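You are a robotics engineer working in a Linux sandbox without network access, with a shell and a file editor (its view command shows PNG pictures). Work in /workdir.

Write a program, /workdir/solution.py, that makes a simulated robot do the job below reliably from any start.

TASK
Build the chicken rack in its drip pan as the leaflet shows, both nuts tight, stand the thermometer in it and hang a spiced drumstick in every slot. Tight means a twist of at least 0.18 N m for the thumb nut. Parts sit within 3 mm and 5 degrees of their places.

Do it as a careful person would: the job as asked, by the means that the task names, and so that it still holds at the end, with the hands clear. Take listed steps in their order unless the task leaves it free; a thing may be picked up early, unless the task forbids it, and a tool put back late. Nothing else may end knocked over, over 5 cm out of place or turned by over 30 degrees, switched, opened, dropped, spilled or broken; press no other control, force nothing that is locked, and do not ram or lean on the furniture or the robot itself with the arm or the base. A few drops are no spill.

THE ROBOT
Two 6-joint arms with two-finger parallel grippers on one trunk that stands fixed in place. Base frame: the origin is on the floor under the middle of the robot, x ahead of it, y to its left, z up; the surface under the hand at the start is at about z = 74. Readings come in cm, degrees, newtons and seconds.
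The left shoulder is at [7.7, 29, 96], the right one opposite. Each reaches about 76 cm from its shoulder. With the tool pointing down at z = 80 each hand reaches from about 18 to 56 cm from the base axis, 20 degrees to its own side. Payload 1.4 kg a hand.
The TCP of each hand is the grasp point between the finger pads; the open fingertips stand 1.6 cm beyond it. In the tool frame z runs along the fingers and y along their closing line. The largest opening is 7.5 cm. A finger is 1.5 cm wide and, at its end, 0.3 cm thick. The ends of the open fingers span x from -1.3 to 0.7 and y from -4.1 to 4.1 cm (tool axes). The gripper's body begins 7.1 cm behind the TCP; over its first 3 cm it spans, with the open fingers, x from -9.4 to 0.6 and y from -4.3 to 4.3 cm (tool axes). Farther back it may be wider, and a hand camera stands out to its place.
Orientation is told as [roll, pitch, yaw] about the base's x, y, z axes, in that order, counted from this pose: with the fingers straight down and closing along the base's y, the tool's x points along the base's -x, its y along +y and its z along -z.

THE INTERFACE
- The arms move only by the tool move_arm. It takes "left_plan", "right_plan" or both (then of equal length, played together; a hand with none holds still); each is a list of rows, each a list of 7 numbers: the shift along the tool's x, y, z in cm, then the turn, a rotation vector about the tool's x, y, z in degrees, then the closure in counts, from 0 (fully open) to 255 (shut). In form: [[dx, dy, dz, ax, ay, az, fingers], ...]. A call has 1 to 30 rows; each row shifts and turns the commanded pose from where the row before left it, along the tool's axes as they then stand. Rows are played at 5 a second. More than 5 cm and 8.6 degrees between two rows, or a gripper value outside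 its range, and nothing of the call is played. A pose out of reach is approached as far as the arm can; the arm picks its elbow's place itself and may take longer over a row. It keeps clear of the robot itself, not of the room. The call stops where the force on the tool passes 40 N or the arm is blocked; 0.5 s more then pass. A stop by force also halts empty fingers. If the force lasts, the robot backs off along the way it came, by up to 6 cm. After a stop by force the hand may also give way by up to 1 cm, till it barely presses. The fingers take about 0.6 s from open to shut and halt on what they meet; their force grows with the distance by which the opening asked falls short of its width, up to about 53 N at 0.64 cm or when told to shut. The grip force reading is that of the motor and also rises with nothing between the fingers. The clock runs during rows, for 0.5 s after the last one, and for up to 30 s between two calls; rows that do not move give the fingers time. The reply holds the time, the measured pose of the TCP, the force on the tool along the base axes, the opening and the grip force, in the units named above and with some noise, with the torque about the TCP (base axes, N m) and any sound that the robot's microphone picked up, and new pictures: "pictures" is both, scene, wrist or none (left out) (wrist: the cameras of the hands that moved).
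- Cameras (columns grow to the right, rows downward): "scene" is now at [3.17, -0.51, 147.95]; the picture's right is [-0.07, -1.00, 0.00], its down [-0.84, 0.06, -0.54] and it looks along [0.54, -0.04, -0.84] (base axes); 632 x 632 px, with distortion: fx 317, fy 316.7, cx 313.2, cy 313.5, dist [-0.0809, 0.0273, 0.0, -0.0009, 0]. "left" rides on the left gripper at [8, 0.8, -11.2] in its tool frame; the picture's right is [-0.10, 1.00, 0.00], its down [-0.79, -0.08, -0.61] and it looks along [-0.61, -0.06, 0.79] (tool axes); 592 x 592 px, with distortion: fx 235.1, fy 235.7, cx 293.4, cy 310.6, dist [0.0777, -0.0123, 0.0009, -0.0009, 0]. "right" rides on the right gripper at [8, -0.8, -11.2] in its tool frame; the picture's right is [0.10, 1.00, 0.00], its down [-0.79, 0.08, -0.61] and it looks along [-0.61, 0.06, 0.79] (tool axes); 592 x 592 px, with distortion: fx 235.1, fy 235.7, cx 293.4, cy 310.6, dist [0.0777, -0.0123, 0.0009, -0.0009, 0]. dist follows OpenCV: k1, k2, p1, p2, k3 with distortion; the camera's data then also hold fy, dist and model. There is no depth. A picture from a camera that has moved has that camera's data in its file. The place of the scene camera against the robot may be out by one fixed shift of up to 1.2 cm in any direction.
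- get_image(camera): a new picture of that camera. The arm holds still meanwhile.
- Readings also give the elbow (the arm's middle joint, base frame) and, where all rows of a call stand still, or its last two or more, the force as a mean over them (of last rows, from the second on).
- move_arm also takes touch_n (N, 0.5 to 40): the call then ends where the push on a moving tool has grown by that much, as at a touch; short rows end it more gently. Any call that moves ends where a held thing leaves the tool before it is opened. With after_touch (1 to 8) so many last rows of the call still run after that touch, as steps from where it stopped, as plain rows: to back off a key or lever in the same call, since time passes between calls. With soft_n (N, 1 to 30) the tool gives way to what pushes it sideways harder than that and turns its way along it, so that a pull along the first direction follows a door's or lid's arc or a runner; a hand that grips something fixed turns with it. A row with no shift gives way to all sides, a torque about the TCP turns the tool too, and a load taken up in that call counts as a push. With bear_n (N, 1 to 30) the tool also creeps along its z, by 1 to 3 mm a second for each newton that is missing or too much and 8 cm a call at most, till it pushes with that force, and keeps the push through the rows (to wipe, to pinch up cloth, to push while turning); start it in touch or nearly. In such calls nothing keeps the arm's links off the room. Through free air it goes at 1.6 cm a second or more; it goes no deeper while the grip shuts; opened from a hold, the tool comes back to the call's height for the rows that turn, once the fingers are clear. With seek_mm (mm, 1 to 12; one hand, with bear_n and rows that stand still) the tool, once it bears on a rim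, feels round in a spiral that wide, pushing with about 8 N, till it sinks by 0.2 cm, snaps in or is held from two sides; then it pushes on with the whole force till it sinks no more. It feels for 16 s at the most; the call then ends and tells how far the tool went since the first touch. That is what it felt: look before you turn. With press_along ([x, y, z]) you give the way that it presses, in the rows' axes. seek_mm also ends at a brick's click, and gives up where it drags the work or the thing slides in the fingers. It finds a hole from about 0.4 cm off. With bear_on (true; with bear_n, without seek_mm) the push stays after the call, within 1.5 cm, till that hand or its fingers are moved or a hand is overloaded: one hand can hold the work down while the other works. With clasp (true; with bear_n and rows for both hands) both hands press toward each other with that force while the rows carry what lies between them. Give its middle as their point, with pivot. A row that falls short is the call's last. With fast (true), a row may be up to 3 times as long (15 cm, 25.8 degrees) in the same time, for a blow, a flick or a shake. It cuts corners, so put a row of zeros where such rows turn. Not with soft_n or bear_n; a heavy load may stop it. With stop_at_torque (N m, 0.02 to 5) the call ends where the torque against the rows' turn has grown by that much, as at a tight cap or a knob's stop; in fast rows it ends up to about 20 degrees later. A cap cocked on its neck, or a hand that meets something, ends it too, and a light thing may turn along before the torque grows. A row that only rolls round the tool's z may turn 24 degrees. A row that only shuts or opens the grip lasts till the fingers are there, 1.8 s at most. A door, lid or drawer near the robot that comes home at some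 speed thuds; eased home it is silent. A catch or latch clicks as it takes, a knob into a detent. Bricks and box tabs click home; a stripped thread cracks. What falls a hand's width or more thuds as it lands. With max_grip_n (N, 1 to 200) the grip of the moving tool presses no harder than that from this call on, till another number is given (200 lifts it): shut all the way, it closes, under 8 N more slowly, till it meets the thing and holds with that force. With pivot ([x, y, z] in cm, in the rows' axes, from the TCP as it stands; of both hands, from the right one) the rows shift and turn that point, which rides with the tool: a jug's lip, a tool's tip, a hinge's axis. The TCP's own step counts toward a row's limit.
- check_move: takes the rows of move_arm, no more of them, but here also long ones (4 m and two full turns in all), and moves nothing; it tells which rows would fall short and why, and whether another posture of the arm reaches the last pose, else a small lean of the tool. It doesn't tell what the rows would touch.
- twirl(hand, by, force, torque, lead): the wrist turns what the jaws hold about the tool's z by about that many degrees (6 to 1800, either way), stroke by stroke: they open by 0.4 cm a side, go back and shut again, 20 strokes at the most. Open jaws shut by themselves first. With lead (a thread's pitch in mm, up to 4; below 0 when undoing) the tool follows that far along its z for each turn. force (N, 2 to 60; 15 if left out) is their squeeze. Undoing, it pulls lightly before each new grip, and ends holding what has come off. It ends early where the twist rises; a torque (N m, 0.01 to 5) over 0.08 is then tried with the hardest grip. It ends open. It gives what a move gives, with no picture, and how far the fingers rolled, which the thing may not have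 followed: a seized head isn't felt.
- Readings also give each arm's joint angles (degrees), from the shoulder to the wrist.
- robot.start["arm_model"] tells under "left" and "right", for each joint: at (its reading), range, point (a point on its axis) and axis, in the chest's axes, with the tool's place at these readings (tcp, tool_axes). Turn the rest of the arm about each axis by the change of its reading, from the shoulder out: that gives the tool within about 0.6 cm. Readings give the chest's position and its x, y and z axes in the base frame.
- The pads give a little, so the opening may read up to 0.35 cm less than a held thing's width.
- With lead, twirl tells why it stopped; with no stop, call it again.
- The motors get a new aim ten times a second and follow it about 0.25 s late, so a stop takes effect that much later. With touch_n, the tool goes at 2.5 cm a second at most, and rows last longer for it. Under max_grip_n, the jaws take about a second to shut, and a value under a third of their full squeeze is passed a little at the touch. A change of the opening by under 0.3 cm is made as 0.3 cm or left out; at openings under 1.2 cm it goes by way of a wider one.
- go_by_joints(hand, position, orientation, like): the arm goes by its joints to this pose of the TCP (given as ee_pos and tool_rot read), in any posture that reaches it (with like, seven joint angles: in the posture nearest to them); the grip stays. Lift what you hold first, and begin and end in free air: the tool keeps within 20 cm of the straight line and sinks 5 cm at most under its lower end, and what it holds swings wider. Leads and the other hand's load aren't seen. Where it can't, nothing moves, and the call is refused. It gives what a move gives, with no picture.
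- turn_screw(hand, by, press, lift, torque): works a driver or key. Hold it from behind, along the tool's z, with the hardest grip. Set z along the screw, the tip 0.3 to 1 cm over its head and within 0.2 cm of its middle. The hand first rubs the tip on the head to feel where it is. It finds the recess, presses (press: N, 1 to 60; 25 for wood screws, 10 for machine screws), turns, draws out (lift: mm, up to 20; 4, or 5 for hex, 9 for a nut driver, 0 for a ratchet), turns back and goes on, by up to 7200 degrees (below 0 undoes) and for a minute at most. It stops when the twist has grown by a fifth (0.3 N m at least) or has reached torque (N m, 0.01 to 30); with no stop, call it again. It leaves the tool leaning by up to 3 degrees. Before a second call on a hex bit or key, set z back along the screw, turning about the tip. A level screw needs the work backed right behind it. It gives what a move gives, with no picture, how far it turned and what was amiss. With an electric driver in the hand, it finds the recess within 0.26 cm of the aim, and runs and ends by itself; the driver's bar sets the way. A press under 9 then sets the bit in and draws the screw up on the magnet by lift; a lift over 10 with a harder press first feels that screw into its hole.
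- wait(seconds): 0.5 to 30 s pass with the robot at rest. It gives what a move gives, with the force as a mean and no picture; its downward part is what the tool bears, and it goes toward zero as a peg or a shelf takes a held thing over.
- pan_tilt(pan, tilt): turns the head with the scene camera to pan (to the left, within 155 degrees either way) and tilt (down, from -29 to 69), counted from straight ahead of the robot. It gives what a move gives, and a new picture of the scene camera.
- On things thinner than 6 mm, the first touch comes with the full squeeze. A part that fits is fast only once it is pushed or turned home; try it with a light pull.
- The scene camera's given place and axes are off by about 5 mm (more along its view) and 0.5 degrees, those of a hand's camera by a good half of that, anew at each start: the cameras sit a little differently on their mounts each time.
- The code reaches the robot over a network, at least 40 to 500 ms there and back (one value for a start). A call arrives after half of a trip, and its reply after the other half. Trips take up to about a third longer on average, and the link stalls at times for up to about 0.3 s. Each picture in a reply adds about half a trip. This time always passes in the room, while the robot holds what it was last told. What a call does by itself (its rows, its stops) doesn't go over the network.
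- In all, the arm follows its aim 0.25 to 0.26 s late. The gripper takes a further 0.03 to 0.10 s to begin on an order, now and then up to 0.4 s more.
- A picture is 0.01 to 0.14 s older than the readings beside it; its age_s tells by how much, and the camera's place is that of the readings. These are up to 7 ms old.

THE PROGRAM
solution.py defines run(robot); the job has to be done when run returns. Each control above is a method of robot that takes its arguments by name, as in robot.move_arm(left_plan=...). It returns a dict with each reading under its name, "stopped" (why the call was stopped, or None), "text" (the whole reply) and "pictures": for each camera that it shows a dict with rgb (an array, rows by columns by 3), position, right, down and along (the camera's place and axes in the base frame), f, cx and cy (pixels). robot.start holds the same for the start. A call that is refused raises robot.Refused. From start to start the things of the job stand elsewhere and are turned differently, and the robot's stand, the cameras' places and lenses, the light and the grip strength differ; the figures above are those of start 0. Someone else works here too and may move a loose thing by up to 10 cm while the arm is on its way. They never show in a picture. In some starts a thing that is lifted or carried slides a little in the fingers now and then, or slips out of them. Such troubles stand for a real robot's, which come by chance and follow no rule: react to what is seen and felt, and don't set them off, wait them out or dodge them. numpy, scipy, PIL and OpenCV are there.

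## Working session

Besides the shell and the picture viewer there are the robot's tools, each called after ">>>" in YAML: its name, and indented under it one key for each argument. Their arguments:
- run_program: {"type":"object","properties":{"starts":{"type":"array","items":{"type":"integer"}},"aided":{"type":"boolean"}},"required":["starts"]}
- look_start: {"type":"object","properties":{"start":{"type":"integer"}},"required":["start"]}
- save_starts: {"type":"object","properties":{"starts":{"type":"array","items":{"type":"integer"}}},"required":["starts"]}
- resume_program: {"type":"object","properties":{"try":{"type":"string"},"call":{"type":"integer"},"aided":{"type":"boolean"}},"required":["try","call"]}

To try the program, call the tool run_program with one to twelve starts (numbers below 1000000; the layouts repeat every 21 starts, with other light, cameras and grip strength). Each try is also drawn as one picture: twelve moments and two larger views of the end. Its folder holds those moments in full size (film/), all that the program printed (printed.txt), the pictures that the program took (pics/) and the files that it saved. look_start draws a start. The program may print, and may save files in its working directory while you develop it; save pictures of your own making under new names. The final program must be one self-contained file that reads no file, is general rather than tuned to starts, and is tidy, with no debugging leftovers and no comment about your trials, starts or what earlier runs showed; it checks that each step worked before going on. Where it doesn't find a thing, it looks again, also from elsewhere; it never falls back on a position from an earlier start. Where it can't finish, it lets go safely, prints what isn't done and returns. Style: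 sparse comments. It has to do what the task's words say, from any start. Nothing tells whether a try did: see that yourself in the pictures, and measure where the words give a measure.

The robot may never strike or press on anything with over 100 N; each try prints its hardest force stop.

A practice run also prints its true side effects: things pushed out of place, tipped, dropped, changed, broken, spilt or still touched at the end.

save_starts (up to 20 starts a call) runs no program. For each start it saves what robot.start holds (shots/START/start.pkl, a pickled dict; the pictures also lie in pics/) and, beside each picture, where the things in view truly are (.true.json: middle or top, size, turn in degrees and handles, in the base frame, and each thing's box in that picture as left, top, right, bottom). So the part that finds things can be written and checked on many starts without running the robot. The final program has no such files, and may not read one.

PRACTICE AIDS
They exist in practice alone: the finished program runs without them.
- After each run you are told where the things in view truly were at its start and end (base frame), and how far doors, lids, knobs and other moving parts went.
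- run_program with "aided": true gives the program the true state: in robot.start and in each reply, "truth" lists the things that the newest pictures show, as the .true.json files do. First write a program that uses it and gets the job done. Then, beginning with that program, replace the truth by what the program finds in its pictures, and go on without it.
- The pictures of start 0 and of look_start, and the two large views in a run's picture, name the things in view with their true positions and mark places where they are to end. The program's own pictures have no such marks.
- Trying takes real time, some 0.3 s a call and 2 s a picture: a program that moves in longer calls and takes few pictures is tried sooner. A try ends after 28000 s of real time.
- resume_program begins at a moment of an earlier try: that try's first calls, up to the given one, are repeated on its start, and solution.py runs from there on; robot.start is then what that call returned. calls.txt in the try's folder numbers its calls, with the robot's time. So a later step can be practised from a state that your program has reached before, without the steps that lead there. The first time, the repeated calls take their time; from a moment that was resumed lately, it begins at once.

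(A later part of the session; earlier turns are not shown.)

```bash
cd /workdir; python v/sum.py '033_start*'; for s in 9 18 6 25; do echo == $s; grep -E "TROUBLE|END|Error|File" runs/033_start$s/dbg.txt | cut -c1-220; done
```

```text
== 033_start3
  23 far upright: o o S-0.6 L0.05
  64 near upright: o o S-0.4 L0.04
  103 brace: o S-0.4 o L0.05
  155 rail: o S-1.0 o o S-0.5 L0.09
  202 near nut: o o o os S-0.8 L0.06 TIGHT 2198 0.34 9
  340 far nut: o o os S-0.6 L0.07 TIGHT 2188 0.50 18
  515 thermometer: !!521 the thermometer is not where it was 
  536 thermometer: o o S-0.4 L0.10
  575 d1: L0.07 | 603 d2: L0.10 | 629 d3: L0.08 | 654 d4: DETOUR L0.06 | 707 d5: DETOUR L0.08
  753 d6: L0.07 | 777 d7: L0.05 | 802 d8: L0.04 | 827 d9: L0.17 | 850 d10: DETOUR L0.13
 END 895 0 open, sim 1664 wall 2984
== 033_start6
  24 far upright: o S-0.7 L0.08
  54 near upright: o S-0.7 L0.06
  87 brace: o o S-0.5 o L0.62
  148 rail: o S-0.5 o o o S-0.3 L0.09
  198 near nut: o o os S-0.7 L0.04 TIGHT 2163 0.40 9
  332 far nut: o o o S-0.4 L0.02 TIGHT 2192 0.44 28
  552 thermometer: o o S-0.4 L0.09
  592 d1: L0.06 | 617 d2: L0.05 | 642 d3: L0.04 | 667 d4: L0.19 | 691 d5: DETOUR L0.10
  737 d6: L0.41 L0.52 !!777 the drumstick does not hang right 
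  777 d6: !!777 there is no grip on the drumstick 
  777 d6: !!777 there is no grip on the drumstick 
  777 d6: !!777 there is no grip on the drumstick 
  777 d6: !!777 there is no grip on the drumstick 
  777 d6: !!777 there is no grip on the drumstick 
 END 781 5 open, sim 1722 wall 2608
== 033_start9
  25 far upright: o o S-0.6 L0.03
  76 near upright: o o S-0.6 L0.05
  114 brace: os S-0.2 o S-0.6 o L0.14
  174 rail: o S-0.7 o o S-0.5 L0.15
  216 near nut: o o os S-0.6 L0.06 TIGHT 2184 0.44 9
  352 far nut: o o os S-0.7 L0.05 TIGHT 2154 0.44 29
  578 thermometer: DETOUR !!587 the block is not where it was 
  608 thermometer: DETOUR DETOUR o S-0.5 L0.13
  686 putting back block:
  708 d1: L0.08 | 730 d2: L0.07 | 753 d3: L0.06 | 780 d4: DETOUR L0.09 | 823 d5: DETOUR !!836  1 (right hand): the held thing left the tool  !!962 the drumstick cannot be found  | 962 d5: L0.01
  992 d6: L0.17 | 1025 d7: L0.10 | 1053 d8: DETOUR L0.03 | 1100 d9: DETOUR L0.01 | 1141 d10: !!1253 the drumstick cannot be found  | 1253 d10: !!1359 the drumstick cannot be found  | 1359 d10:
 IndexError: index -1 is out of bounds for axis 0 with size 0

 END 1416 1 open, sim 3184 wall 4292
== 033_start14
  23 far upright: o S-0.7 L0.03
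  64 near upright: os o S-0.4 L0.05
  105 brace: o o S0.1 os S-0.9 o L0.21
  173 rail: o o S-0.5 o o S-0.6 L0.10
  225 near nut: o o os os S-0.4 L0.06 TIGHT 2171 0.36 9
  366 far nut: o o o S-0.6 L0.03 TIGHT 2190 0.39 25
  563 thermometer: DETOUR o S-0.6 L0.12
  627 d1: L0.13 | 654 d2: L0.10 | 682 d3: L0.06 | 706 d4: L0.06 | 730 d5: L0.08
  755 d6: L0.08 | 778 d7: L0.10 | 801 d8: L0.04 | 828 d9: L0.07 | 853 d10: L0.05
 END 879 0 open, sim 1490 wall 2700
== 033_start18
  24 far upright: o o o S-0.7 L0.08
  66 near upright: os S-0.6 L0.08
  98 brace: o o os S-0.1 o o os o o os o o os o o o S-0.9 o o o S-0.9 o o o S-0.9 !!301 the brace did not go in 
  302 brace: o o o S-0.6 o o o S-0.8 o !!375  3 (left hand): the force on the tool passed its limit at 40 N (the readings are from after the stop) 
  388 brace: o o os S-0.0 o o os o o o S-0.4 o L1.58 L1.58 !!522 the brace does not sit right 
  522 brace: o S-0.5 o L0.11
  563 rail: o o o o o os S0.4 o o o o o os S0.4 o o o o o os o o o !!766 the rail did not go in 
  768 rail: o o o o o os S0.3 o o o o o os S0.4 o o o o o o o o o !!946 the rail did not go in  !!948 there is no place for the rail  !!950 there is no place for the rail 
  950 rail: !!950 there is no place for the rail 
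  952 rail: !!952 there is no place for the rail  !!954 there is no place for the rail  !!956 there is no place for the rail 
  956 rail: !!956 there is no place for the rail 
  958 rail: !!958 there is no place for the rail  !!960 there is no place for the rail  !!962 there is no place for the rail  !!962 there is no place for the rail 
 END 966 14 open, sim 1736 wall 2759
== 033_start20
  25 far upright: o S-0.7 L0.05
  72 near upright: o S-0.6 L0.06
  107 brace: o S-0.3 o L0.06
  159 rail: o S-0.7 o o S-0.7 L0.14
  208 near nut: o o os S-0.6 L0.05 TIGHT 2170 0.39 9
  335 far nut: o o o S-0.6 L0.06 TIGHT 2188 0.36 22
  520 thermometer: !!528 the thermometer is not where it was 
  544 thermometer: o S-0.6 L0.07
  581 d1: L0.03 | 607 d2: L0.10 | 643 d3: L0.05 | 669 d4: L0.07 | 697 d5: DETOUR L0.09
  741 d6: L0.05 | 769 d7: L0.05 | 792 d8: L0.05 | 817 d9: DETOUR L0.04 | 862 d10: DETOUR L0.10
 END 909 0 open, sim 1475 wall 2767
== 033_start23
  23 far upright: o o o S-0.7 L0.05
  67 near upright: o o S-0.5 L0.06
  103 brace: os S-0.8 o L0.06
  155 rail: o S-0.6 o o o S-0.4 L0.08
  206 near nut: o o o S-0.4 L0.07 TIGHT 2178 0.36 9
  342 far nut: o o o S-0.5 L0.11 TIGHT 2182 0.35 16
  500 thermometer: o o S-0.5 L0.10
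  539 d1: L0.07 | 564 d2: L0.12 | 589 d3: L0.10 | 613 d4: DETOUR L0.09 | 660 d5: DETOUR L0.06
  707 d6: L0.04 | 731 d7: L0.05 | 755 d8: L0.10 | 780 d9: L0.05 | 803 d10: DETOUR L0.03
 END 853 0 open, sim 1636 wall 2592
== 033_start25
  24 far upright: o o os o os o os o os o os S-0.5 L0.05
  122 near upright: o o S-0.5 L0.03
  156 brace: o o S-0.6 o L0.12
  208 rail: o o S-0.7 o S-0.6 L0.10
  253 near nut: o o o S-0.5 L0.09 TIGHT 2174 0.38 9
  390 far nut: DETOUR !!402 the right arm fell short 
  403 far nut: !!420 the nut is not where it was 
  439 far nut: o o os S-0.6 L0.14 TIGHT 2190 0.34 18
  606 thermometer: o S-0.6 L0.09
  647 d1: L0.02 | 673 d2: L0.13 | 698 d3: L0.08 | 722 d4: DETOUR L0.10 | 766 d5: L0.02
  791 d6: L0.07 | 818 d7: L0.05 | 852 d8: L0.05 | 882 d9: DETOUR !!887 the drumstick is not where it was  | 935 d9: DETOUR !!943 the right arm fell short  | 945 d9: DETOUR !!962 there is no place for the drumstick  | 963 d9: !!963 there is no place for the drumstick  !!964 there is no place for the drumstick  !!965 there is no place for the drumstick  | 965 d9: !!965 there is no place for the drumstick  | 966 d9: !!966 there is no place for the drumstick  !!967 there is no place for the drumstick  !!968 there is no place for the drumstick  !!968 there is no place for the drumstick 
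 END 970 2 open, sim 1992 wall 3060
== 033_start26
  27 far upright: o o S-0.6 L0.07
  81 near upright: o o S-0.6 L0.04
  119 brace: o o S-0.7 o L0.12
  176 rail: o o S-0.5 o o S-0.8 L0.12
  231 near nut: o o o S-0.6 L0.10 TIGHT 2181 0.36 9
  360 far nut: o o o S-0.5 L0.03 TIGHT 2187 0.35 23
  548 thermometer: DETOUR o S-0.6 L0.08
  606 d1: L0.15 | 634 d2: L0.03 | 660 d3: L0.07 | 685 d4: L0.04 | 714 d5: DETOUR L0.09
  760 d6: L0.05 | 783 d7: L0.05 | 808 d8: L0.02 | 832 d9: L0.04 | 856 d10: DETOUR L0.04
 END 914 0 open, sim 1997 wall 2948
== 033_start31
  22 far upright: o o S-0.6 L0.05
  73 near upright: o S-0.5 L0.04
  109 brace: !!122  8 (left hand): the held thing left the tool 
  143 brace: os S-0.8 o L0.15
  193 rail: o o S-0.4 o o S-0.8 L0.06
  244 near nut: o o o S-0.6 L0.02 TIGHT 2174 0.38 9
  377 far nut: o o o o S-0.7 L0.05 TIGHT 2181 0.38 38
  657 thermometer: DETOUR o S-0.7 L0.09
  716 d1: L0.06 | 742 d2: L0.12 | 765 d3: L0.06 | 791 d4: DETOUR L0.03 | 835 d5: DETOUR L0.41
  878 d6: L0.08 | 901 d7: L0.04 | 925 d8: L0.09 | 954 d9: DETOUR L0.08 | 998 d10: DETOUR L0.09
 END 1044 0 open, sim 2064 wall 3526
== 033_start33
  22 far upright: o o S-0.7 L0.10
  62 near upright: o S-0.5 L0.07
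  96 brace: os S-0.3 o L0.14
  142 rail: o S-0.4 o S-0.6 L0.10
  182 near nut: o o o S-0.4 L0.06 TIGHT 2180 0.37 9
  315 far nut: o o o S-0.6 L0.06 TIGHT 2186 0.48 18
  491 thermometer: DETOUR o S-0.4 L0.10
  550 d1: L0.07 | 576 d2: L0.09 | 600 d3: L0.10 | 621 d4: L0.10 | 646 d5: DETOUR L0.06
  689 d6: L0.11 | 714 d7: L0.11 | 741 d8: L0.09 | 766 d9: L0.03 | 795 d10: L0.03
 END 824 0 open, sim 1528 wall 2499
== 033_start40
  22 far upright: o S-0.6 L0.03
  51 near upright: o S-0.6 L0.05
  84 brace: os S-0.4 o L0.09
  132 rail: o o S-0.8 o o S-0.7 L0.15
  187 near nut: o o o S-0.5 L0.03 TIGHT 2174 0.38 9
  317 far nut: o o os S-0.7 L0.10 TIGHT 2154 0.40 19
  479 thermometer: o S-0.8 L0.23
  515 d1: L0.13 | 540 d2: L0.04 | 565 d3: L0.11 | 587 d4: DETOUR L0.05 | 632 d5: DETOUR L0.07
  677 d6: L0.05 | 700 d7: L0.07 | 725 d8: L0.03 | 750 d9: L0.08 | 776 d10: DETOUR L0.05
 END 826 0 open, sim 1780 wall 2738
== 9
 587 TROUBLE the block is not where it was ['fit_thermometer2468', 'bring2074', 'take2007', 'confirm1738']
 836 TROUBLE stopped in row 1 (right hand): the held thing left the tool; the commanded pose is now the measured one ['hang_drumstick2483', 'bring2081', 'set_down2038', 'travel1518', 'follow1509', 'play1467', 'call1442']
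 962 TROUBLE the drumstick cannot be found ['<lambda>2567', 'recover2125', 'seek1877']
1253 TROUBLE the drumstick cannot be found ['hang_drumstick2483', 'bring2073', 'candidates2061', 'seek1877']
1359 TROUBLE the drumstick cannot be found ['hang_drumstick2483', 'bring2073', 'candidates2061', 'seek1877']
  File "solution.py", line 2684, in run
  File "solution.py", line 2553, in work
  File "solution.py", line 2563, in build
  File "solution.py", line 2542, in attempt
  File "solution.py", line 2483, in hang_drumstick
  File "solution.py", line 2073, in bring
  File "solution.py", line 2061, in candidates
  File "solution.py", line 1872, in seek
  File "solution.py", line 2646, in find2
  File "solution.py", line 1297, in find
  File "solution.py", line 1269, in refine
  File "solution.py", line 1149, in __init__
IndexError: index -1 is out of bounds for axis 0 with size 0
1416 END ['drumstick 10'] sim 3183.5 wall 4292.0571031570435
== 18
 301 TROUBLE the brace did not go in ['fit_brace2297', 'seat2223']
 375 TROUBLE stopped in row 3 (left hand): the force on the tool passed its limit at 40 N (the readings are from after the stop); the commanded pose is now the measured one ['fit_brace2297', 'seat2209', 'hover2198', 'set
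 522 TROUBLE the brace does not sit right ['fit_brace2311', 'leave2238']
 766 TROUBLE the rail did not go in ['fit_rail2324', 'seat2223']
 946 TROUBLE the rail did not go in ['fit_rail2324', 'seat2223']
 948 TROUBLE there is no place for the rail ['<lambda>2567', 'recover2127', 'discard2054']
 950 TROUBLE there is no place for the rail ['<lambda>2567', 'recover2127', 'discard2054']
 950 TROUBLE there is no place for the rail ['fit_rail2321', 'bring2070', 'discard2054']
 952 TROUBLE there is no place for the rail ['fit_rail2321', 'bring2070', 'discard2054']
 954 TROUBLE there is no place for the rail ['<lambda>2567', 'recover2127', 'discard2054']
 956 TROUBLE there is no place for the rail ['<lambda>2567', 'recover2127', 'discard2054']
 956 TROUBLE there is no place for the rail ['fit_rail2321', 'bring2070', 'discard2054']
 958 TROUBLE there is no place for the rail ['fit_rail2321', 'bring2070', 'discard2054']
 960 TROUBLE there is no place for the rail ['<lambda>2567', 'recover2127', 'discard2054']
 962 TROUBLE there is no place for the rail ['<lambda>2567', 'recover2127', 'discard2054']
 962 TROUBLE there is no place for the rail ['discard2054']
 966 END ['the rail', 'the near nut', 'the far nut', 'the thermometer', 'drumstick 1', 'drumstick 2', 'drumstick 3', 'drumstick 4', 'drumstick 5', 'drumstick 6', 'drumstick 7', 'drumstick 8', 'drumstick 9', 'drumstick 10
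== 6
 777 TROUBLE the drumstick does not hang right ['hang_drumstick2518']
 777 TROUBLE there is no grip on the drumstick ['hang_drumstick2483', 'bring2073', 'plan1978']
 777 TROUBLE there is no grip on the drumstick ['hang_drumstick2483', 'bring2073', 'plan1978']
 777 TROUBLE there is no grip on the drumstick ['hang_drumstick2483', 'bring2073', 'plan1978']
 777 TROUBLE there is no grip on the drumstick ['hang_drumstick2483', 'bring2073', 'plan1978']
 777 TROUBLE there is no grip on the drumstick ['hang_drumstick2483', 'bring2073', 'plan1978']
 781 END ['drumstick 6', 'drumstick 7', 'drumstick 8', 'drumstick 9', 'drumstick 10'] sim 1722.2 wall 2607.586371421814
== 25
 402 TROUBLE the right arm fell short ['fit_nut2355', 'bring2075', 'shift1534', 'glide1529', 'follow1509', 'play1469']
 420 TROUBLE the nut is not where it was ['fit_nut2355', 'bring2074', 'take2005', 'confirm1738']
 887 TROUBLE the drumstick is not where it was ['hang_drumstick2483', 'bring2074', 'take2005', 'confirm1738']
 943 TROUBLE the right arm fell short ['hang_drumstick2483', 'bring2074', 'take2006', 'glide1529', 'follow1509', 'play1469']
 962 TROUBLE there is no place for the drumstick ['hang_drumstick2483', 'bring2070', 'discard2054']
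 963 TROUBLE there is no place for the drumstick ['hang_drumstick2483', 'bring2070', 'discard2054']
 964 TROUBLE there is no place for the drumstick ['<lambda>2567', 'recover2127', 'discard2054']
 965 TROUBLE there is no place for the drumstick ['<lambda>2567', 'recover2127', 'discard2054']
 965 TROUBLE there is no place for the drumstick ['hang_drumstick2483', 'bring2070', 'discard2054']
 966 TROUBLE there is no place for the drumstick ['hang_drumstick2483', 'bring2070', 'discard2054']
 967 TROUBLE there is no place for the drumstick ['<lambda>2567', 'recover2127', 'discard2054']
 968 TROUBLE there is no place for the drumstick ['<lambda>2567', 'recover2127', 'discard2054']
 968 TROUBLE there is no place for the drumstick ['discard2054']
 970 END ['drumstick 9', 'drumstick 10'] sim 1991.9 wall 3059.5272715091705
```

```bash
cd /workdir; cat src/l_job.py; wc -l src/*
```

```text
# ---------------------------------------------------------------- the job

RAIL = FLOOR + SHOULDER
BOSS = 2.0
HANG = PLATE - 4.48
KNOB_OUT = 3.35
NUT_TRAVEL = 0.6
PITCH = 0.1
FREE_TURN = 0.88 * 360 * NUT_TRAVEL / PITCH
SNUG, ENOUGH, TIGHT = 0.1, 0.23, 0.33
PAN_RANGE = (35.0, 47.0)


def bridging(T, half, near, far):
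    """The pose T with its near and far ends raised."""
    return T @ pose((near + far) / 2 * Z, Ry(math.degrees((near - far) / (2 * half))))


class Job(Carrier):
    turned = FREE_TURN
    retrying = 0
    trouble = None

    def in_pan(self, *point):
        return self.world.pose(self.pan) @ pose(point)

    def post(self, end):
        return max(self.world.all('upright'), key=lambda t: end * t.local[0, 3])

    def across(self, height, level):
        """The pose midway between the uprights, as they stand at that height."""
        near, far = (apply(self.world.pose(self.post(end)), height * Z) for end in (-1, 1))
        T = self.in_pan(0, 0, level)
        return pose(np.r_[(near + far)[:2] / 2, T[2, 3]], Rz(heading(far - near) - heading(T[:, 0])) @ T[:3, :3])

    def watch(self, arm, points):
        """Brings up the other hand for a second view; gives both cameras."""
        other = self.arms[arm.other]
        self.face(other, points, 16, 35, 15, np.mean(points, 0) - self.world.camera(arm.hand)[0][:3, 3])
        return [arm.hand, other.hand]

    def descent(self, tip):
        """The line along which a tip of the held thing goes down: that of the shoulder alone, if it is steep enough."""
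        rates = self.hop.arm.rates(apply(self.hop.thing.local, tip))[:3, 1]
        return rates / rates[2] if angle(rates / rates[2], Z) < 17 else Z

    def level(self, T, tip):
        """Takes a tip of the held thing up or down to its height in that pose; it may touch."""
        arm, point = self.hop.arm, apply(self.hop.thing.local, tip)
        if self.descent(tip) is Z:
            arm.glide(self.aim(T), 0.25, 0 * Z, point)
        else:
            arm.dip(self.miss(T, tip)[2], point)

    def hover(self, entry, aside, cameras, within, tip):
        """Sets a tip of the held thing just over its place in the entry pose, or a little aside."""
        arm, thing, line = self.hop.arm, self.hop.thing, self.descent(tip)

        def place():
            return shifted(entry(), aside + 0.45 * line)

        if self.miss(place(), tip)[2] > 0:
            arm.glide(self.aim(place()), point=apply(thing.local, tip))
        else:
            self.level(place(), tip)
        for _ in range(3):
            self.confirm(cameras, self.pan, thing)
            say('  over', self.miss(place(), tip))  # DEV
            if arm.settle(self.aim(place()), apply(thing.local, tip), within, line) < 2.5:
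                break

    def seat(self, entry, cameras, within, tip=(0, 0, 0), size=(0.25, 0.25, 0), swing=0):
        """Lowers a tip of the held thing into the opening that it meets at the entry pose, feeling about if need be."""
        arm, thing = self.hop.arm, self.hop.thing

        def height():
            return self.miss(entry(), tip)[2]

        for attempt in range(7):
            self.hover(entry, 0.06 * math.sqrt(attempt) * (Rz(137 * attempt) @ X) * np.sign(size), cameras, within, tip)
            for k in range(2):
                if height() > -0.35:
                    self.level(shifted(entry(), -0.55 * Z), tip)
                    say('  down', self.miss(entry(), tip), arm.force, self.descent(tip))  # DEV
                if height() > -0.2 and not k and (swing or attempt % 2 or self.descent(tip) is Z or not size[0]):
                    here = self.aim(shifted(entry(), (height() - 0.05) * Z))
                    arm.stir(here, apply(thing.local, tip), size, 0.6 + 0.1 * attempt, swing)
                    say('  stir', self.miss(entry(), tip), arm.force)  # DEV
            if height() < -0.3:
                self.confirm(cameras, self.pan, thing)
                say('  seen', self.miss(entry(), tip))  # DEV
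                if height() < -0.25 and norm(self.miss(entry(), tip)[:2]) < 0.45:
                    return
        raise Trouble('the %s did not go in' % thing.kind)

    def leave(self, goal, cameras, tips, within):
        """Lets go of the held thing and checks that it sits in its place."""
        world, thing = self.world, self.hop.thing
        self.let_go(self.pan)
        self.jostle()
        world.loosen(thing, (0.08, 0.08, 0.15, 1, 0.7, 0.5))
        for _ in range(2):
            self.confirm(cameras, self.pan, thing)
            say('  left', *[gap(goal(), world.pose(thing), tip)[:3] for tip in tips])  # DEV
            if all((abs(gap(goal(), world.pose(thing), tip)[:3]) < within).all() for tip in tips):
                thing.done = True
                return thing
            world.unsettle(thing, 0.15)
        raise Trouble('the %s does not sit right' % thing.kind)

    def jostle(self):
        """Allows for the play of the uprights in their seats."""
        for t in self.world.all('upright'):
            if t.done:
                self.world.loosen(t, (0.04, 0.04, 0, 0.03, 0.03, 0.3))

    def shift_pan(self, goal):
        world, T = self.world, self.world.pose(self.pan)
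        way = [between(T, goal, 0.5), goal]
        hop = cheapest(self.hops(self.pan, self.options(self.pan, [T, T], 1.6), self.options(self.pan, way, 1.0), way))
        if not hop:
            raise Trouble('there is no grip on the pan')
        self.take(hop)
        hop.arm.glide(self.aim(goal), 0.4, 2 * unit(gap(T, goal)[:3]))
        self.let_go()
        T = world.pose(self.pan)
        world.put(self.pan, pose((*T[:2, 3], TABLE), Rz(heading(T[:, 0]))), lying(0.4, 1.5))
        self.confirm([hop.arm.hand], self.pan)

    def place_pan(self):
        """Slides the pan along the table, if that is needed to reach all of the rack."""
        T = self.world.pose(self.pan)
        if self.pan.done or PAN_RANGE[0] < T[0, 3] < PAN_RANGE[1]:
            return
        if self.hop:
            self.discard()
        way = max(np.clip(T[0, 3], PAN_RANGE[0] + 3, PAN_RANGE[1] - 3), self.on_top(12.5, 0)[0]) - T[0, 3]
        goals = [shifted(T, way * Rz(a) @ X) for a in range(-20, 21, 5)]
        self.shift_pan(max(goals, key=lambda goal: room_for(self.world, self.pan, goal)))
        self.pan.done = True

    def fit_upright(self, end):
        def goal():
            return self.in_pan(end * SPAN, 0, FLOOR)

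        arm = self.bring('upright', lambda: from_above(goal()))
        cameras = self.watch(arm, apply(goal(), [(0, -4, 1), (0, 4, 1)]))
        self.confirm(cameras, self.pan, arm.load)
        self.seat(lambda: shifted(goal(), (SEAT - FLOOR) * Z), cameras, (0.07, 0.07, 0.25, 1, 1.5, 0.5))
        arm.glide(self.aim(goal()), 0.25, -Z)
        thing = self.leave(goal, cameras, [(0, -5, 0), (0, 5, 0), (0, 0, 8)], 0.3)
        self.world.assume(thing, lambda T: [*T[:2, 2], T[2, 3] - FLOOR], [0.001, 0.001, 0.03])

    def fit_brace(self):
        def goal(near=0.0, far=0.0):
            return bridging(self.across(CHEEK, FLOOR + FOOT + 0.6), 12.5, near, far)

        def way():
            return [goal() @ T for T in (pose((0, 4, 6), Ry(-13)), pose((0, 0, 5), Ry(-13)), pose(1.8 * Z), pose())]

        arm = self.bring('brace', way)
        cameras = self.watch(arm, apply(goal(), [(-12, 0, 1), (-10, 0, 3)]))
        for k in (0, 1) if self.miss(goal())[2] > 4 else ():
            self.confirm(cameras, self.pan, arm.load)
            arm.glide(self.aim(way()[k]))
            arm.settle(self.aim(way()[k]), arm.load.local[:3, 3], (0.08, 0.2, 0.25, 2, 1, 0.7))
        self.confirm(cameras, self.pan, arm.load)
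        self.seat(lambda: goal(1, 2.1), cameras, (0.12, 0.07, 0.25, 2, 0.8, 0.7), -12.5 * X, (0, 0.3, 0))
        cameras = self.watch(arm, apply(goal(), [(12, 0, 1), (10, 0, 1)]))
        self.hover(lambda: goal(0, 1), 0 * Z, cameras, (0.3, 0.15, 0.5, 2, 1.5, 1), 12.5 * X)
        arm.glide(self.aim(goal(0.1, 0.3)), 0.25, 0 * Z)

        # Loose between the fingers and led from side to side, it drops into its cradles.
        with contextlib.suppress(Dropped):
            arm.jaws(arm.width + 0.5)
        for y in (0.6, -0.6, 0):
            for _ in range(2):
                with contextlib.suppress(Dropped):
                    arm.glide(self.aim(goal(0.2, 0.2) @ pose(y * Y)), 0.15, 0 * Z)
                    break
        self.world.put(arm.load, goal(), lying(0.1, 0.3), self.pan)
        self.leave(goal, cameras, [-12 * X, 12 * X], (0.6, 0.35, 0.75))

    def fit_rail(self):
        def goal():
            return self.across(STUD_TOP, RAIL)

        def onto(end, near, far):
            T = bridging(goal(), SPAN, near, far)
            return shifted(T, (apply(self.world.pose(self.post(end)), STUD_TOP * Z) - apply(T, end * SPAN * X)) * [1, 1, 0])

        arm, stud = self.bring('rail', lambda: from_above(goal())), STUD_TOP - SHOULDER
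        cameras = self.watch(arm, apply(goal(), [(-SPAN, 0, 1), (-SPAN, 0, -2), (-12, 0, 4)]))
        self.confirm(cameras, self.pan, arm.load)
        self.seat(lambda: onto(-1, stud, stud + 1.3), cameras, (0.04, 0.04, 0.25, 2, 0.8, 0.4), -SPAN * X)
        cameras = self.watch(arm, apply(goal(), [(SPAN, 0, 1), (SPAN, 0, -2), (12, 0, 2.5)]))
        self.seat(lambda: onto(1, 0.3, stud), cameras, (0.04, 0.04, 0.25, 2, 0.6, 0.7), SPAN * X)
        arm.glide(self.aim(goal()), 0.25, -Z)
        self.leave(goal, cameras, [(x, y, 0) for x in (-SPAN, SPAN) for y in (-2, 2)], 0.3)

    def rack_part(self, kind, point):
        return next((t for t in self.world.all(kind) if t.known and t.parent is self.pan and norm(t.local[:3, 3] - point) < 2), None)

    def feel_stud(self, entry, cameras):
        """Rests the held nut on the stud, beside its hole; gives its height there."""
        arm, nut = self.hop.arm, self.hop.thing
        self.hover(entry, 0.4 * Y, cameras, (0.15, 0.1, 0.3, 2, 2, 30), 0 * Z)
        for _ in range(2):
            self.level(shifted(entry(), 0.4 * Y - 0.55 * Z), 0 * Z)
        say('  felt', self.miss(entry()), arm.force)  # DEV
        if self.miss(entry())[2] < -0.42:
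            self.world.unsettle(nut, 0.3)
            raise Trouble('the nut does not meet its stud')
        self.world.unsettle(nut, 0.08)
        self.world.assume(nut, lambda T: gap(entry(), arm.tool @ T)[2:3], [0.05])
        self.confirm(cameras, self.pan, nut)
        say('  felt', self.miss(entry()), arm.force)  # DEV
        return self.miss(entry())[2]

    def fit_nut(self, end):
        def goal(height=0.0):
            return pose(apply(self.world.pose(self.post(end)), (SHOULDER + PLATE + height) * Z))

        nut = self.rack_part('nut', (end * SPAN, 0, RAIL + PLATE))
        if not nut or gap(goal(), self.world.pose(nut))[2] > NUT_TRAVEL + 0.3:
            arm = self.bring('nut', lambda: from_above(goal()))
            nut = arm.load
            cameras = self.watch(arm, apply(self.world.pose(nut), np.r_[1.5 * circle(6) + 0.7 * Z, [-0.5 * Z, -2.5 * Z]]))
            self.confirm(cameras, self.pan, nut)
            top = 1.08 + self.feel_stud(lambda: goal(1.15), cameras)
            first, last = sweep(arm, nut, goal()[:3, 3], inv(nut.local))
            swing = np.clip((first - last) / 2 - abs(wrap((first + last) / 2)), 5, 35)
            self.seat(lambda: goal(top), cameras, (0.04, 0.04, 0.25, 2, 2, 30), size=(0.17, 0.17, 0), swing=swing)
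            self.level(goal(top - 0.7), 0 * Z)
            say('  home', self.miss(goal(top)), arm.force)  # DEV
            self.turned = 0
            self.leave(lambda: goal(NUT_TRAVEL), cameras, [0 * Z, 2 * Z], 0.3).done = False
        self.tighten(nut, goal)

    def tighten(self, nut, goal):
        """Screws the nut down stroke by stroke, until the torque is well above what it was while it ran free."""
        world = self.world
        for elbow in (STRETCHED, STRETCHED - 4, 0):
            options = [(arm, grip.pose, *sweep(arm, nut, goal()[:3, 3], grip.pose, elbow))
                       for arm in self.arms.values() for grip in GRIPS['nut'] if grip.pose[2, 2] < -0.25]
            arm, grip, first, last = max(options, key=lambda o: min(o[2] - o[3], 200) * (150 - angle(o[1][:3, 2], -Z))
                                         - norm(o[0].tool[:3, 3] - goal()[:3, 3]))
            if first - last >= 24:
                break
        if first - last < 10:
            raise Trouble('the nut is out of reach')
        point, opening, lag = inv(grip)[:3, 3], 4.2, np.zeros(3)
        say('TURN', arm.hand, first, last, angle(grip[:3, 2], -Z))  # DEV

        def tool(a):
            return pose(world.pose(nut)[:3, 3], Rz(a)) @ grip

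        def now():
            return (first + last) / 2 + wrap(heading((arm.tool @ inv(grip))[:, 0]) - (first + last) / 2)

        def swing(to, rest=0, push=None, aside=0 * Z):
            a = now()
            rows = 3 + int(max(abs(to - a) / 14, abs(arm.solve(tool(to)) - arm.q)[:5].max() / 5))
            path = [shifted(tool(a + t * (to - a)), t * aside) for t in eased(rows)]
            arm.follow(arm.solve(np.array(path)), rest, push, point, fast=bool(abs(to - a) > 5 * rows))
            return a - now()

        def locate():
            world.loosen(nut, (0.02, 0.02, 0.05, 0, 0, 0))
            self.confirm([arm.hand, 'scene'], self.pan)
            stud = apply(inv(world.pose(self.pan)), goal()[:3, 3])
            world.assume(nut, lambda T: [*T[:2, 2], *(T[:2, 3] - stud[:2])], [0.005, 0.005, 0.03, 0.03])

        def take_hold(look):
            """Swings the open fingers back, allowing for how they fell short of the nut before, and shuts them."""
            for k in range(5):
                if k:
                    swing(first - 14)
                swing(first, aside=lag)
                miss = gap(arm.tool, tool(first), point)[:3]
                lag[:] = np.clip(lag + 0.6 * miss, -0.4, 0.4)
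                if look or k == 3:
                    locate()
                    look, miss = False, gap(arm.tool, tool(first), point)[:3]
                say('  back', miss, lag)  # DEV
                if norm(miss) < 0.25 + 0.05 * k:
                    arm.jaws(0, 200 if self.turned + first - last > FREE_TURN else 30)
                    if 2.4 < arm.width < 3.2:
                        return
                    arm.jaws(opening)
                    look = True
            nut.lost = True
            raise Trouble('the fingers missed the nut')

        def tight():
            return torques[-1] > TIGHT or sum(torque > ENOUGH for torque in torques[-9:]) > 4

        def screw():
            step = 8 if torques[-1] > SNUG else max(22, FREE_TURN - 1.5 * (first - last) - 100 - self.turned)
            step = max(swing(max(last, now() - step), 2, -Z), 4)
            self.turned += step
            nut.local = shifted(nut.local, -np.clip(gap(goal(), world.pose(nut))[2], 0, PITCH * step / 360) * Z)
            reading = arm.reply[arm.hand + '_ft_torque'][2]
            if self.turned < FREE_TURN and reading < 2 * TIGHT:
                idle.append((now(), reading))
            else:
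                torques.append(reading - np.median([r for _, r in sorted(idle, key=lambda i: abs(i[0] - now()))[:3]] or 0.05))
            say('  stroke %.0f at %.0f sum %.0f' % (step, now(), self.turned), 'h %.2f' % gap(goal(), world.pose(nut))[2], gap(tool(now()), arm.tool, point)[:5], arm.force, arm.reply[arm.hand + '_ft_torque'], arm.width, '%.2f' % torques[-1])  # DEV

        middle = (first + last) / 2
        away = unit(Z - tool(middle)[:3, 2])
        if arm.clearance(arm.solve(np.array([shifted(tool(a), BACK * away) for a in (first, middle, last)]))).min() < 2:
            self.park(self.arms[arm.other])
        arm.jaws(opening)
        arm.travel(arm.solve(shifted(tool(middle), BACK * away)))
        self.confirm([arm.hand], self.pan, nut)
        arm.glide(tool(middle))
        idle, torques, most = [], [0], max(self.turned, FREE_TURN) + 1200
        for stroke in itertools.count():
            take_hold(stroke % 4 == 0)
            while now() > last + 5 and not tight() and self.turned < most:
                screw()
            arm.closure = round(255 * (1 - opening / OPEN))
            arm.follow([arm.q], 1, 0 * Z)
            if tight() or self.turned >= most:
                break
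        say('TIGHT', '%.0f' % self.turned, '%.2f' % torques[-1], stroke)  # DEV
        arm.shift(BACK * unit(Z - arm.tool[:3, 2]))
        self.jostle()
        self.confirm([arm.hand], self.pan, nut)
        if not tight() or gap(goal(), world.pose(nut))[2] > 0.25:
            raise Trouble('the nut is not tight')
        nut.done = True

    def fit_thermometer(self):
        def goal(height=0.0):
            return pose(apply(self.world.pose(self.world.one('rail')), BOSS * Z) + (height - 2.95) * Z)

        arm = self.bring('thermometer', lambda: [goal(9.5), goal(4.5), goal()])
        cameras = self.watch(arm, apply(goal(), [3 * Z, 7 * Z]))
        self.confirm(cameras, self.pan, arm.load)
        if self.miss(goal())[2] > 6:
            self.seat(lambda: goal(7.1), cameras, (0.06, 0.06, 0.25, 2, 2, 30), -4.15 * Z)
        for height in (5, 3, 1.5, 0):
            arm.glide(self.aim(goal(height)), 0.4, 0 * Z)
            say('  down', self.miss(goal()), arm.force)  # DEV
        self.leave(goal, cameras, [3.5 * Z], 0.3)

    def hang_drumstick(self, side, x):
        def goal(out=KNOB_OUT, height=0.0):
            T = self.world.pose(self.world.one('rail'))
            return pose(apply(T, (x, side * out, 0)) + (HANG + height) * Z, Rz(heading(T[:, 0]) + 90))

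        arm, neck = self.bring('drumstick', lambda: [goal(out, 0.9) for out in (7.5, 5, KNOB_OUT)]), 3.6 * Z
        world, thing, cameras = self.world, arm.load, [arm.hand]
        taken = thing.local
        for out in (5.8, 5.8):
            self.confirm(cameras, self.pan, thing)
            if len(cameras) == 1 and (self.retrying or norm(gap(taken, thing.local, neck)[:3]) > 0.3):
                cameras = self.watch(arm, apply(world.pose(thing), [KNOB * Z, 0 * Z, -4 * Z]))
                world.unsettle(thing, 0.3)
                self.confirm(cameras[::-1], self.pan, thing)
            if norm(self.miss(goal(out, 0.9), neck)[:3]) > 0.8:
                arm.glide(self.aim(goal(out, 0.9)))
        arm.settle(self.aim(goal(5.8, 0.9)), apply(thing.local, neck), (0.1, 0.3, 0.15, 4, 4, 5))
        arm.glide(self.aim(goal(height=0.9)), 0.5, 0 * Z)
        say('  in', self.miss(goal(), neck), arm.force)  # DEV
        for _ in range(2):
            miss = self.miss(goal(), KNOB * Z)[:3] * [0, 1, 0]
            if 0.18 < norm(miss) < 0.7:
                arm.glide(self.aim(goal(KNOB_OUT + 0.8, 0.9)), 0.5, 0 * Z)
                arm.glide(self.aim(shifted(goal(height=0.9), -0.7 * miss)), 0.5, 0 * Z)
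                say('  in', self.miss(goal(), neck), arm.force)  # DEV
        if norm(self.miss(goal(), neck)[:2]) > 0.6:
            raise Trouble('the drumstick did not go into its slot')
        self.level(goal(height=0.2), neck)
        off = self.miss(goal(), KNOB * Z)[:3] * [0, 1, 0]
        self.let_go(self.pan)
        world.put(thing, shifted(goal(), off), np.zeros(6), self.pan)
        world.loosen(thing, (0.1, 0.2, 0.1, 2, 2, 0), about=apply(goal(), KNOB * Z))
        for _ in range(2):
            self.confirm(cameras, self.pan, thing)
            say('  hung', gap(goal(), world.pose(thing), KNOB * Z), off)  # DEV
            if (abs(gap(goal(), world.pose(thing), KNOB * Z)[:3]) < (0.5, 0.35 + 0.3 * self.retrying, 0.5)).all():
                thing.done = True
                return
            cameras = self.watch(arm, apply(goal(), [KNOB * Z, 0 * Z, -4 * Z]))
            world.unsettle(thing, 0.2)
        raise Trouble('the drumstick does not hang right')

    def steps(self):
        """The leaflet's steps: their names, the part and where it ends in the pan, and what does it."""
        ends = {1: 'far', -1: 'near'}
        for end in (1, -1):
            yield 'the %s upright' % ends[end], 'upright', (end * SPAN, 0, FLOOR), functools.partial(self.fit_upright, end)
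        yield 'the brace', 'brace', (0, 0, FLOOR + FOOT + 0.6), self.fit_brace
        yield 'the rail', 'rail', (0, 0, RAIL), self.fit_rail
        for end in (-1, 1):
            yield 'the %s nut' % ends[end], 'nut', (end * SPAN, 0, RAIL + PLATE), functools.partial(self.fit_nut, end)
        yield 'the thermometer', 'thermometer', (0, 0, RAIL + BOSS - 2.95), self.fit_thermometer
        for n, (side, x) in enumerate(itertools.product((-1, 1), SLOTS[::-1]), 1):
            yield 'drumstick %d' % n, 'drumstick', (x, side * KNOB_OUT, RAIL + HANG), functools.partial(self.hang_drumstick, side, x)

    def open_steps(self):
        parts = [(name, self.rack_part(kind, point), action) for name, kind, point, action in self.steps()]
        steps = {name: action for name, part, action in parts if not (part and part.done)}
        if self.home is not None and 'the thermometer' not in steps:
            return {'putting back the block': self.put_back, **steps}
        return steps

    def attempt(self, action):
        try:
            action()
            return True
        except Trouble as trouble:
            self.trouble = trouble
            say('TROUBLE', trouble, [f.name + str(f.lineno) for f in traceback.extract_tb(trouble.__traceback__)[1:] if f.name[-1] != '2'])  # DEV
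            return False

    def work(self):
        for hand in HANDS:
            self.world.see_fingers(self.world.view(hand, self.robot.start['pictures'][hand]))
        if any(self.attempt(self.survey) for _ in range(3)):
            self.build()

    def build(self):
        tries = collections.Counter()
        while self.open_steps():
            name, action = next(iter(self.open_steps().items()))
            self.retrying, tries[name] = tries[name], tries[name] + 1
            if self.retrying > 5:
                break
            say('STEP', name, self.arms['right'].reply['time'], self.arms['left'].reply['time']); checkpoint(self, name)  # DEV
            if self.attempt(self.place_pan) and self.attempt(action):
                for arm in self.arms.values():
                    arm.mishaps.clear()
            else:
                any(self.attempt(lambda: self.recover(isinstance(self.trouble, Dropped), self.retrying % 2)) for _ in range(2))
        if self.hop:
            self.attempt(self.discard)
        for arm in self.arms.values():
            self.attempt(functools.partial(self.park, arm))
    96 src/a_geom.py
   148 src/b_shape.py
   175 src/c_parts.py
   117 src/d_arm.py
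   115 src/e_vision.py
   468 src/f_world.py
   181 src/g_find.py
   285 src/h_motion.py
   120 src/i_grasp.py
   172 src/j_look.py
   250 src/k_carry.py
   444 src/l_job.py
  2571 total
```

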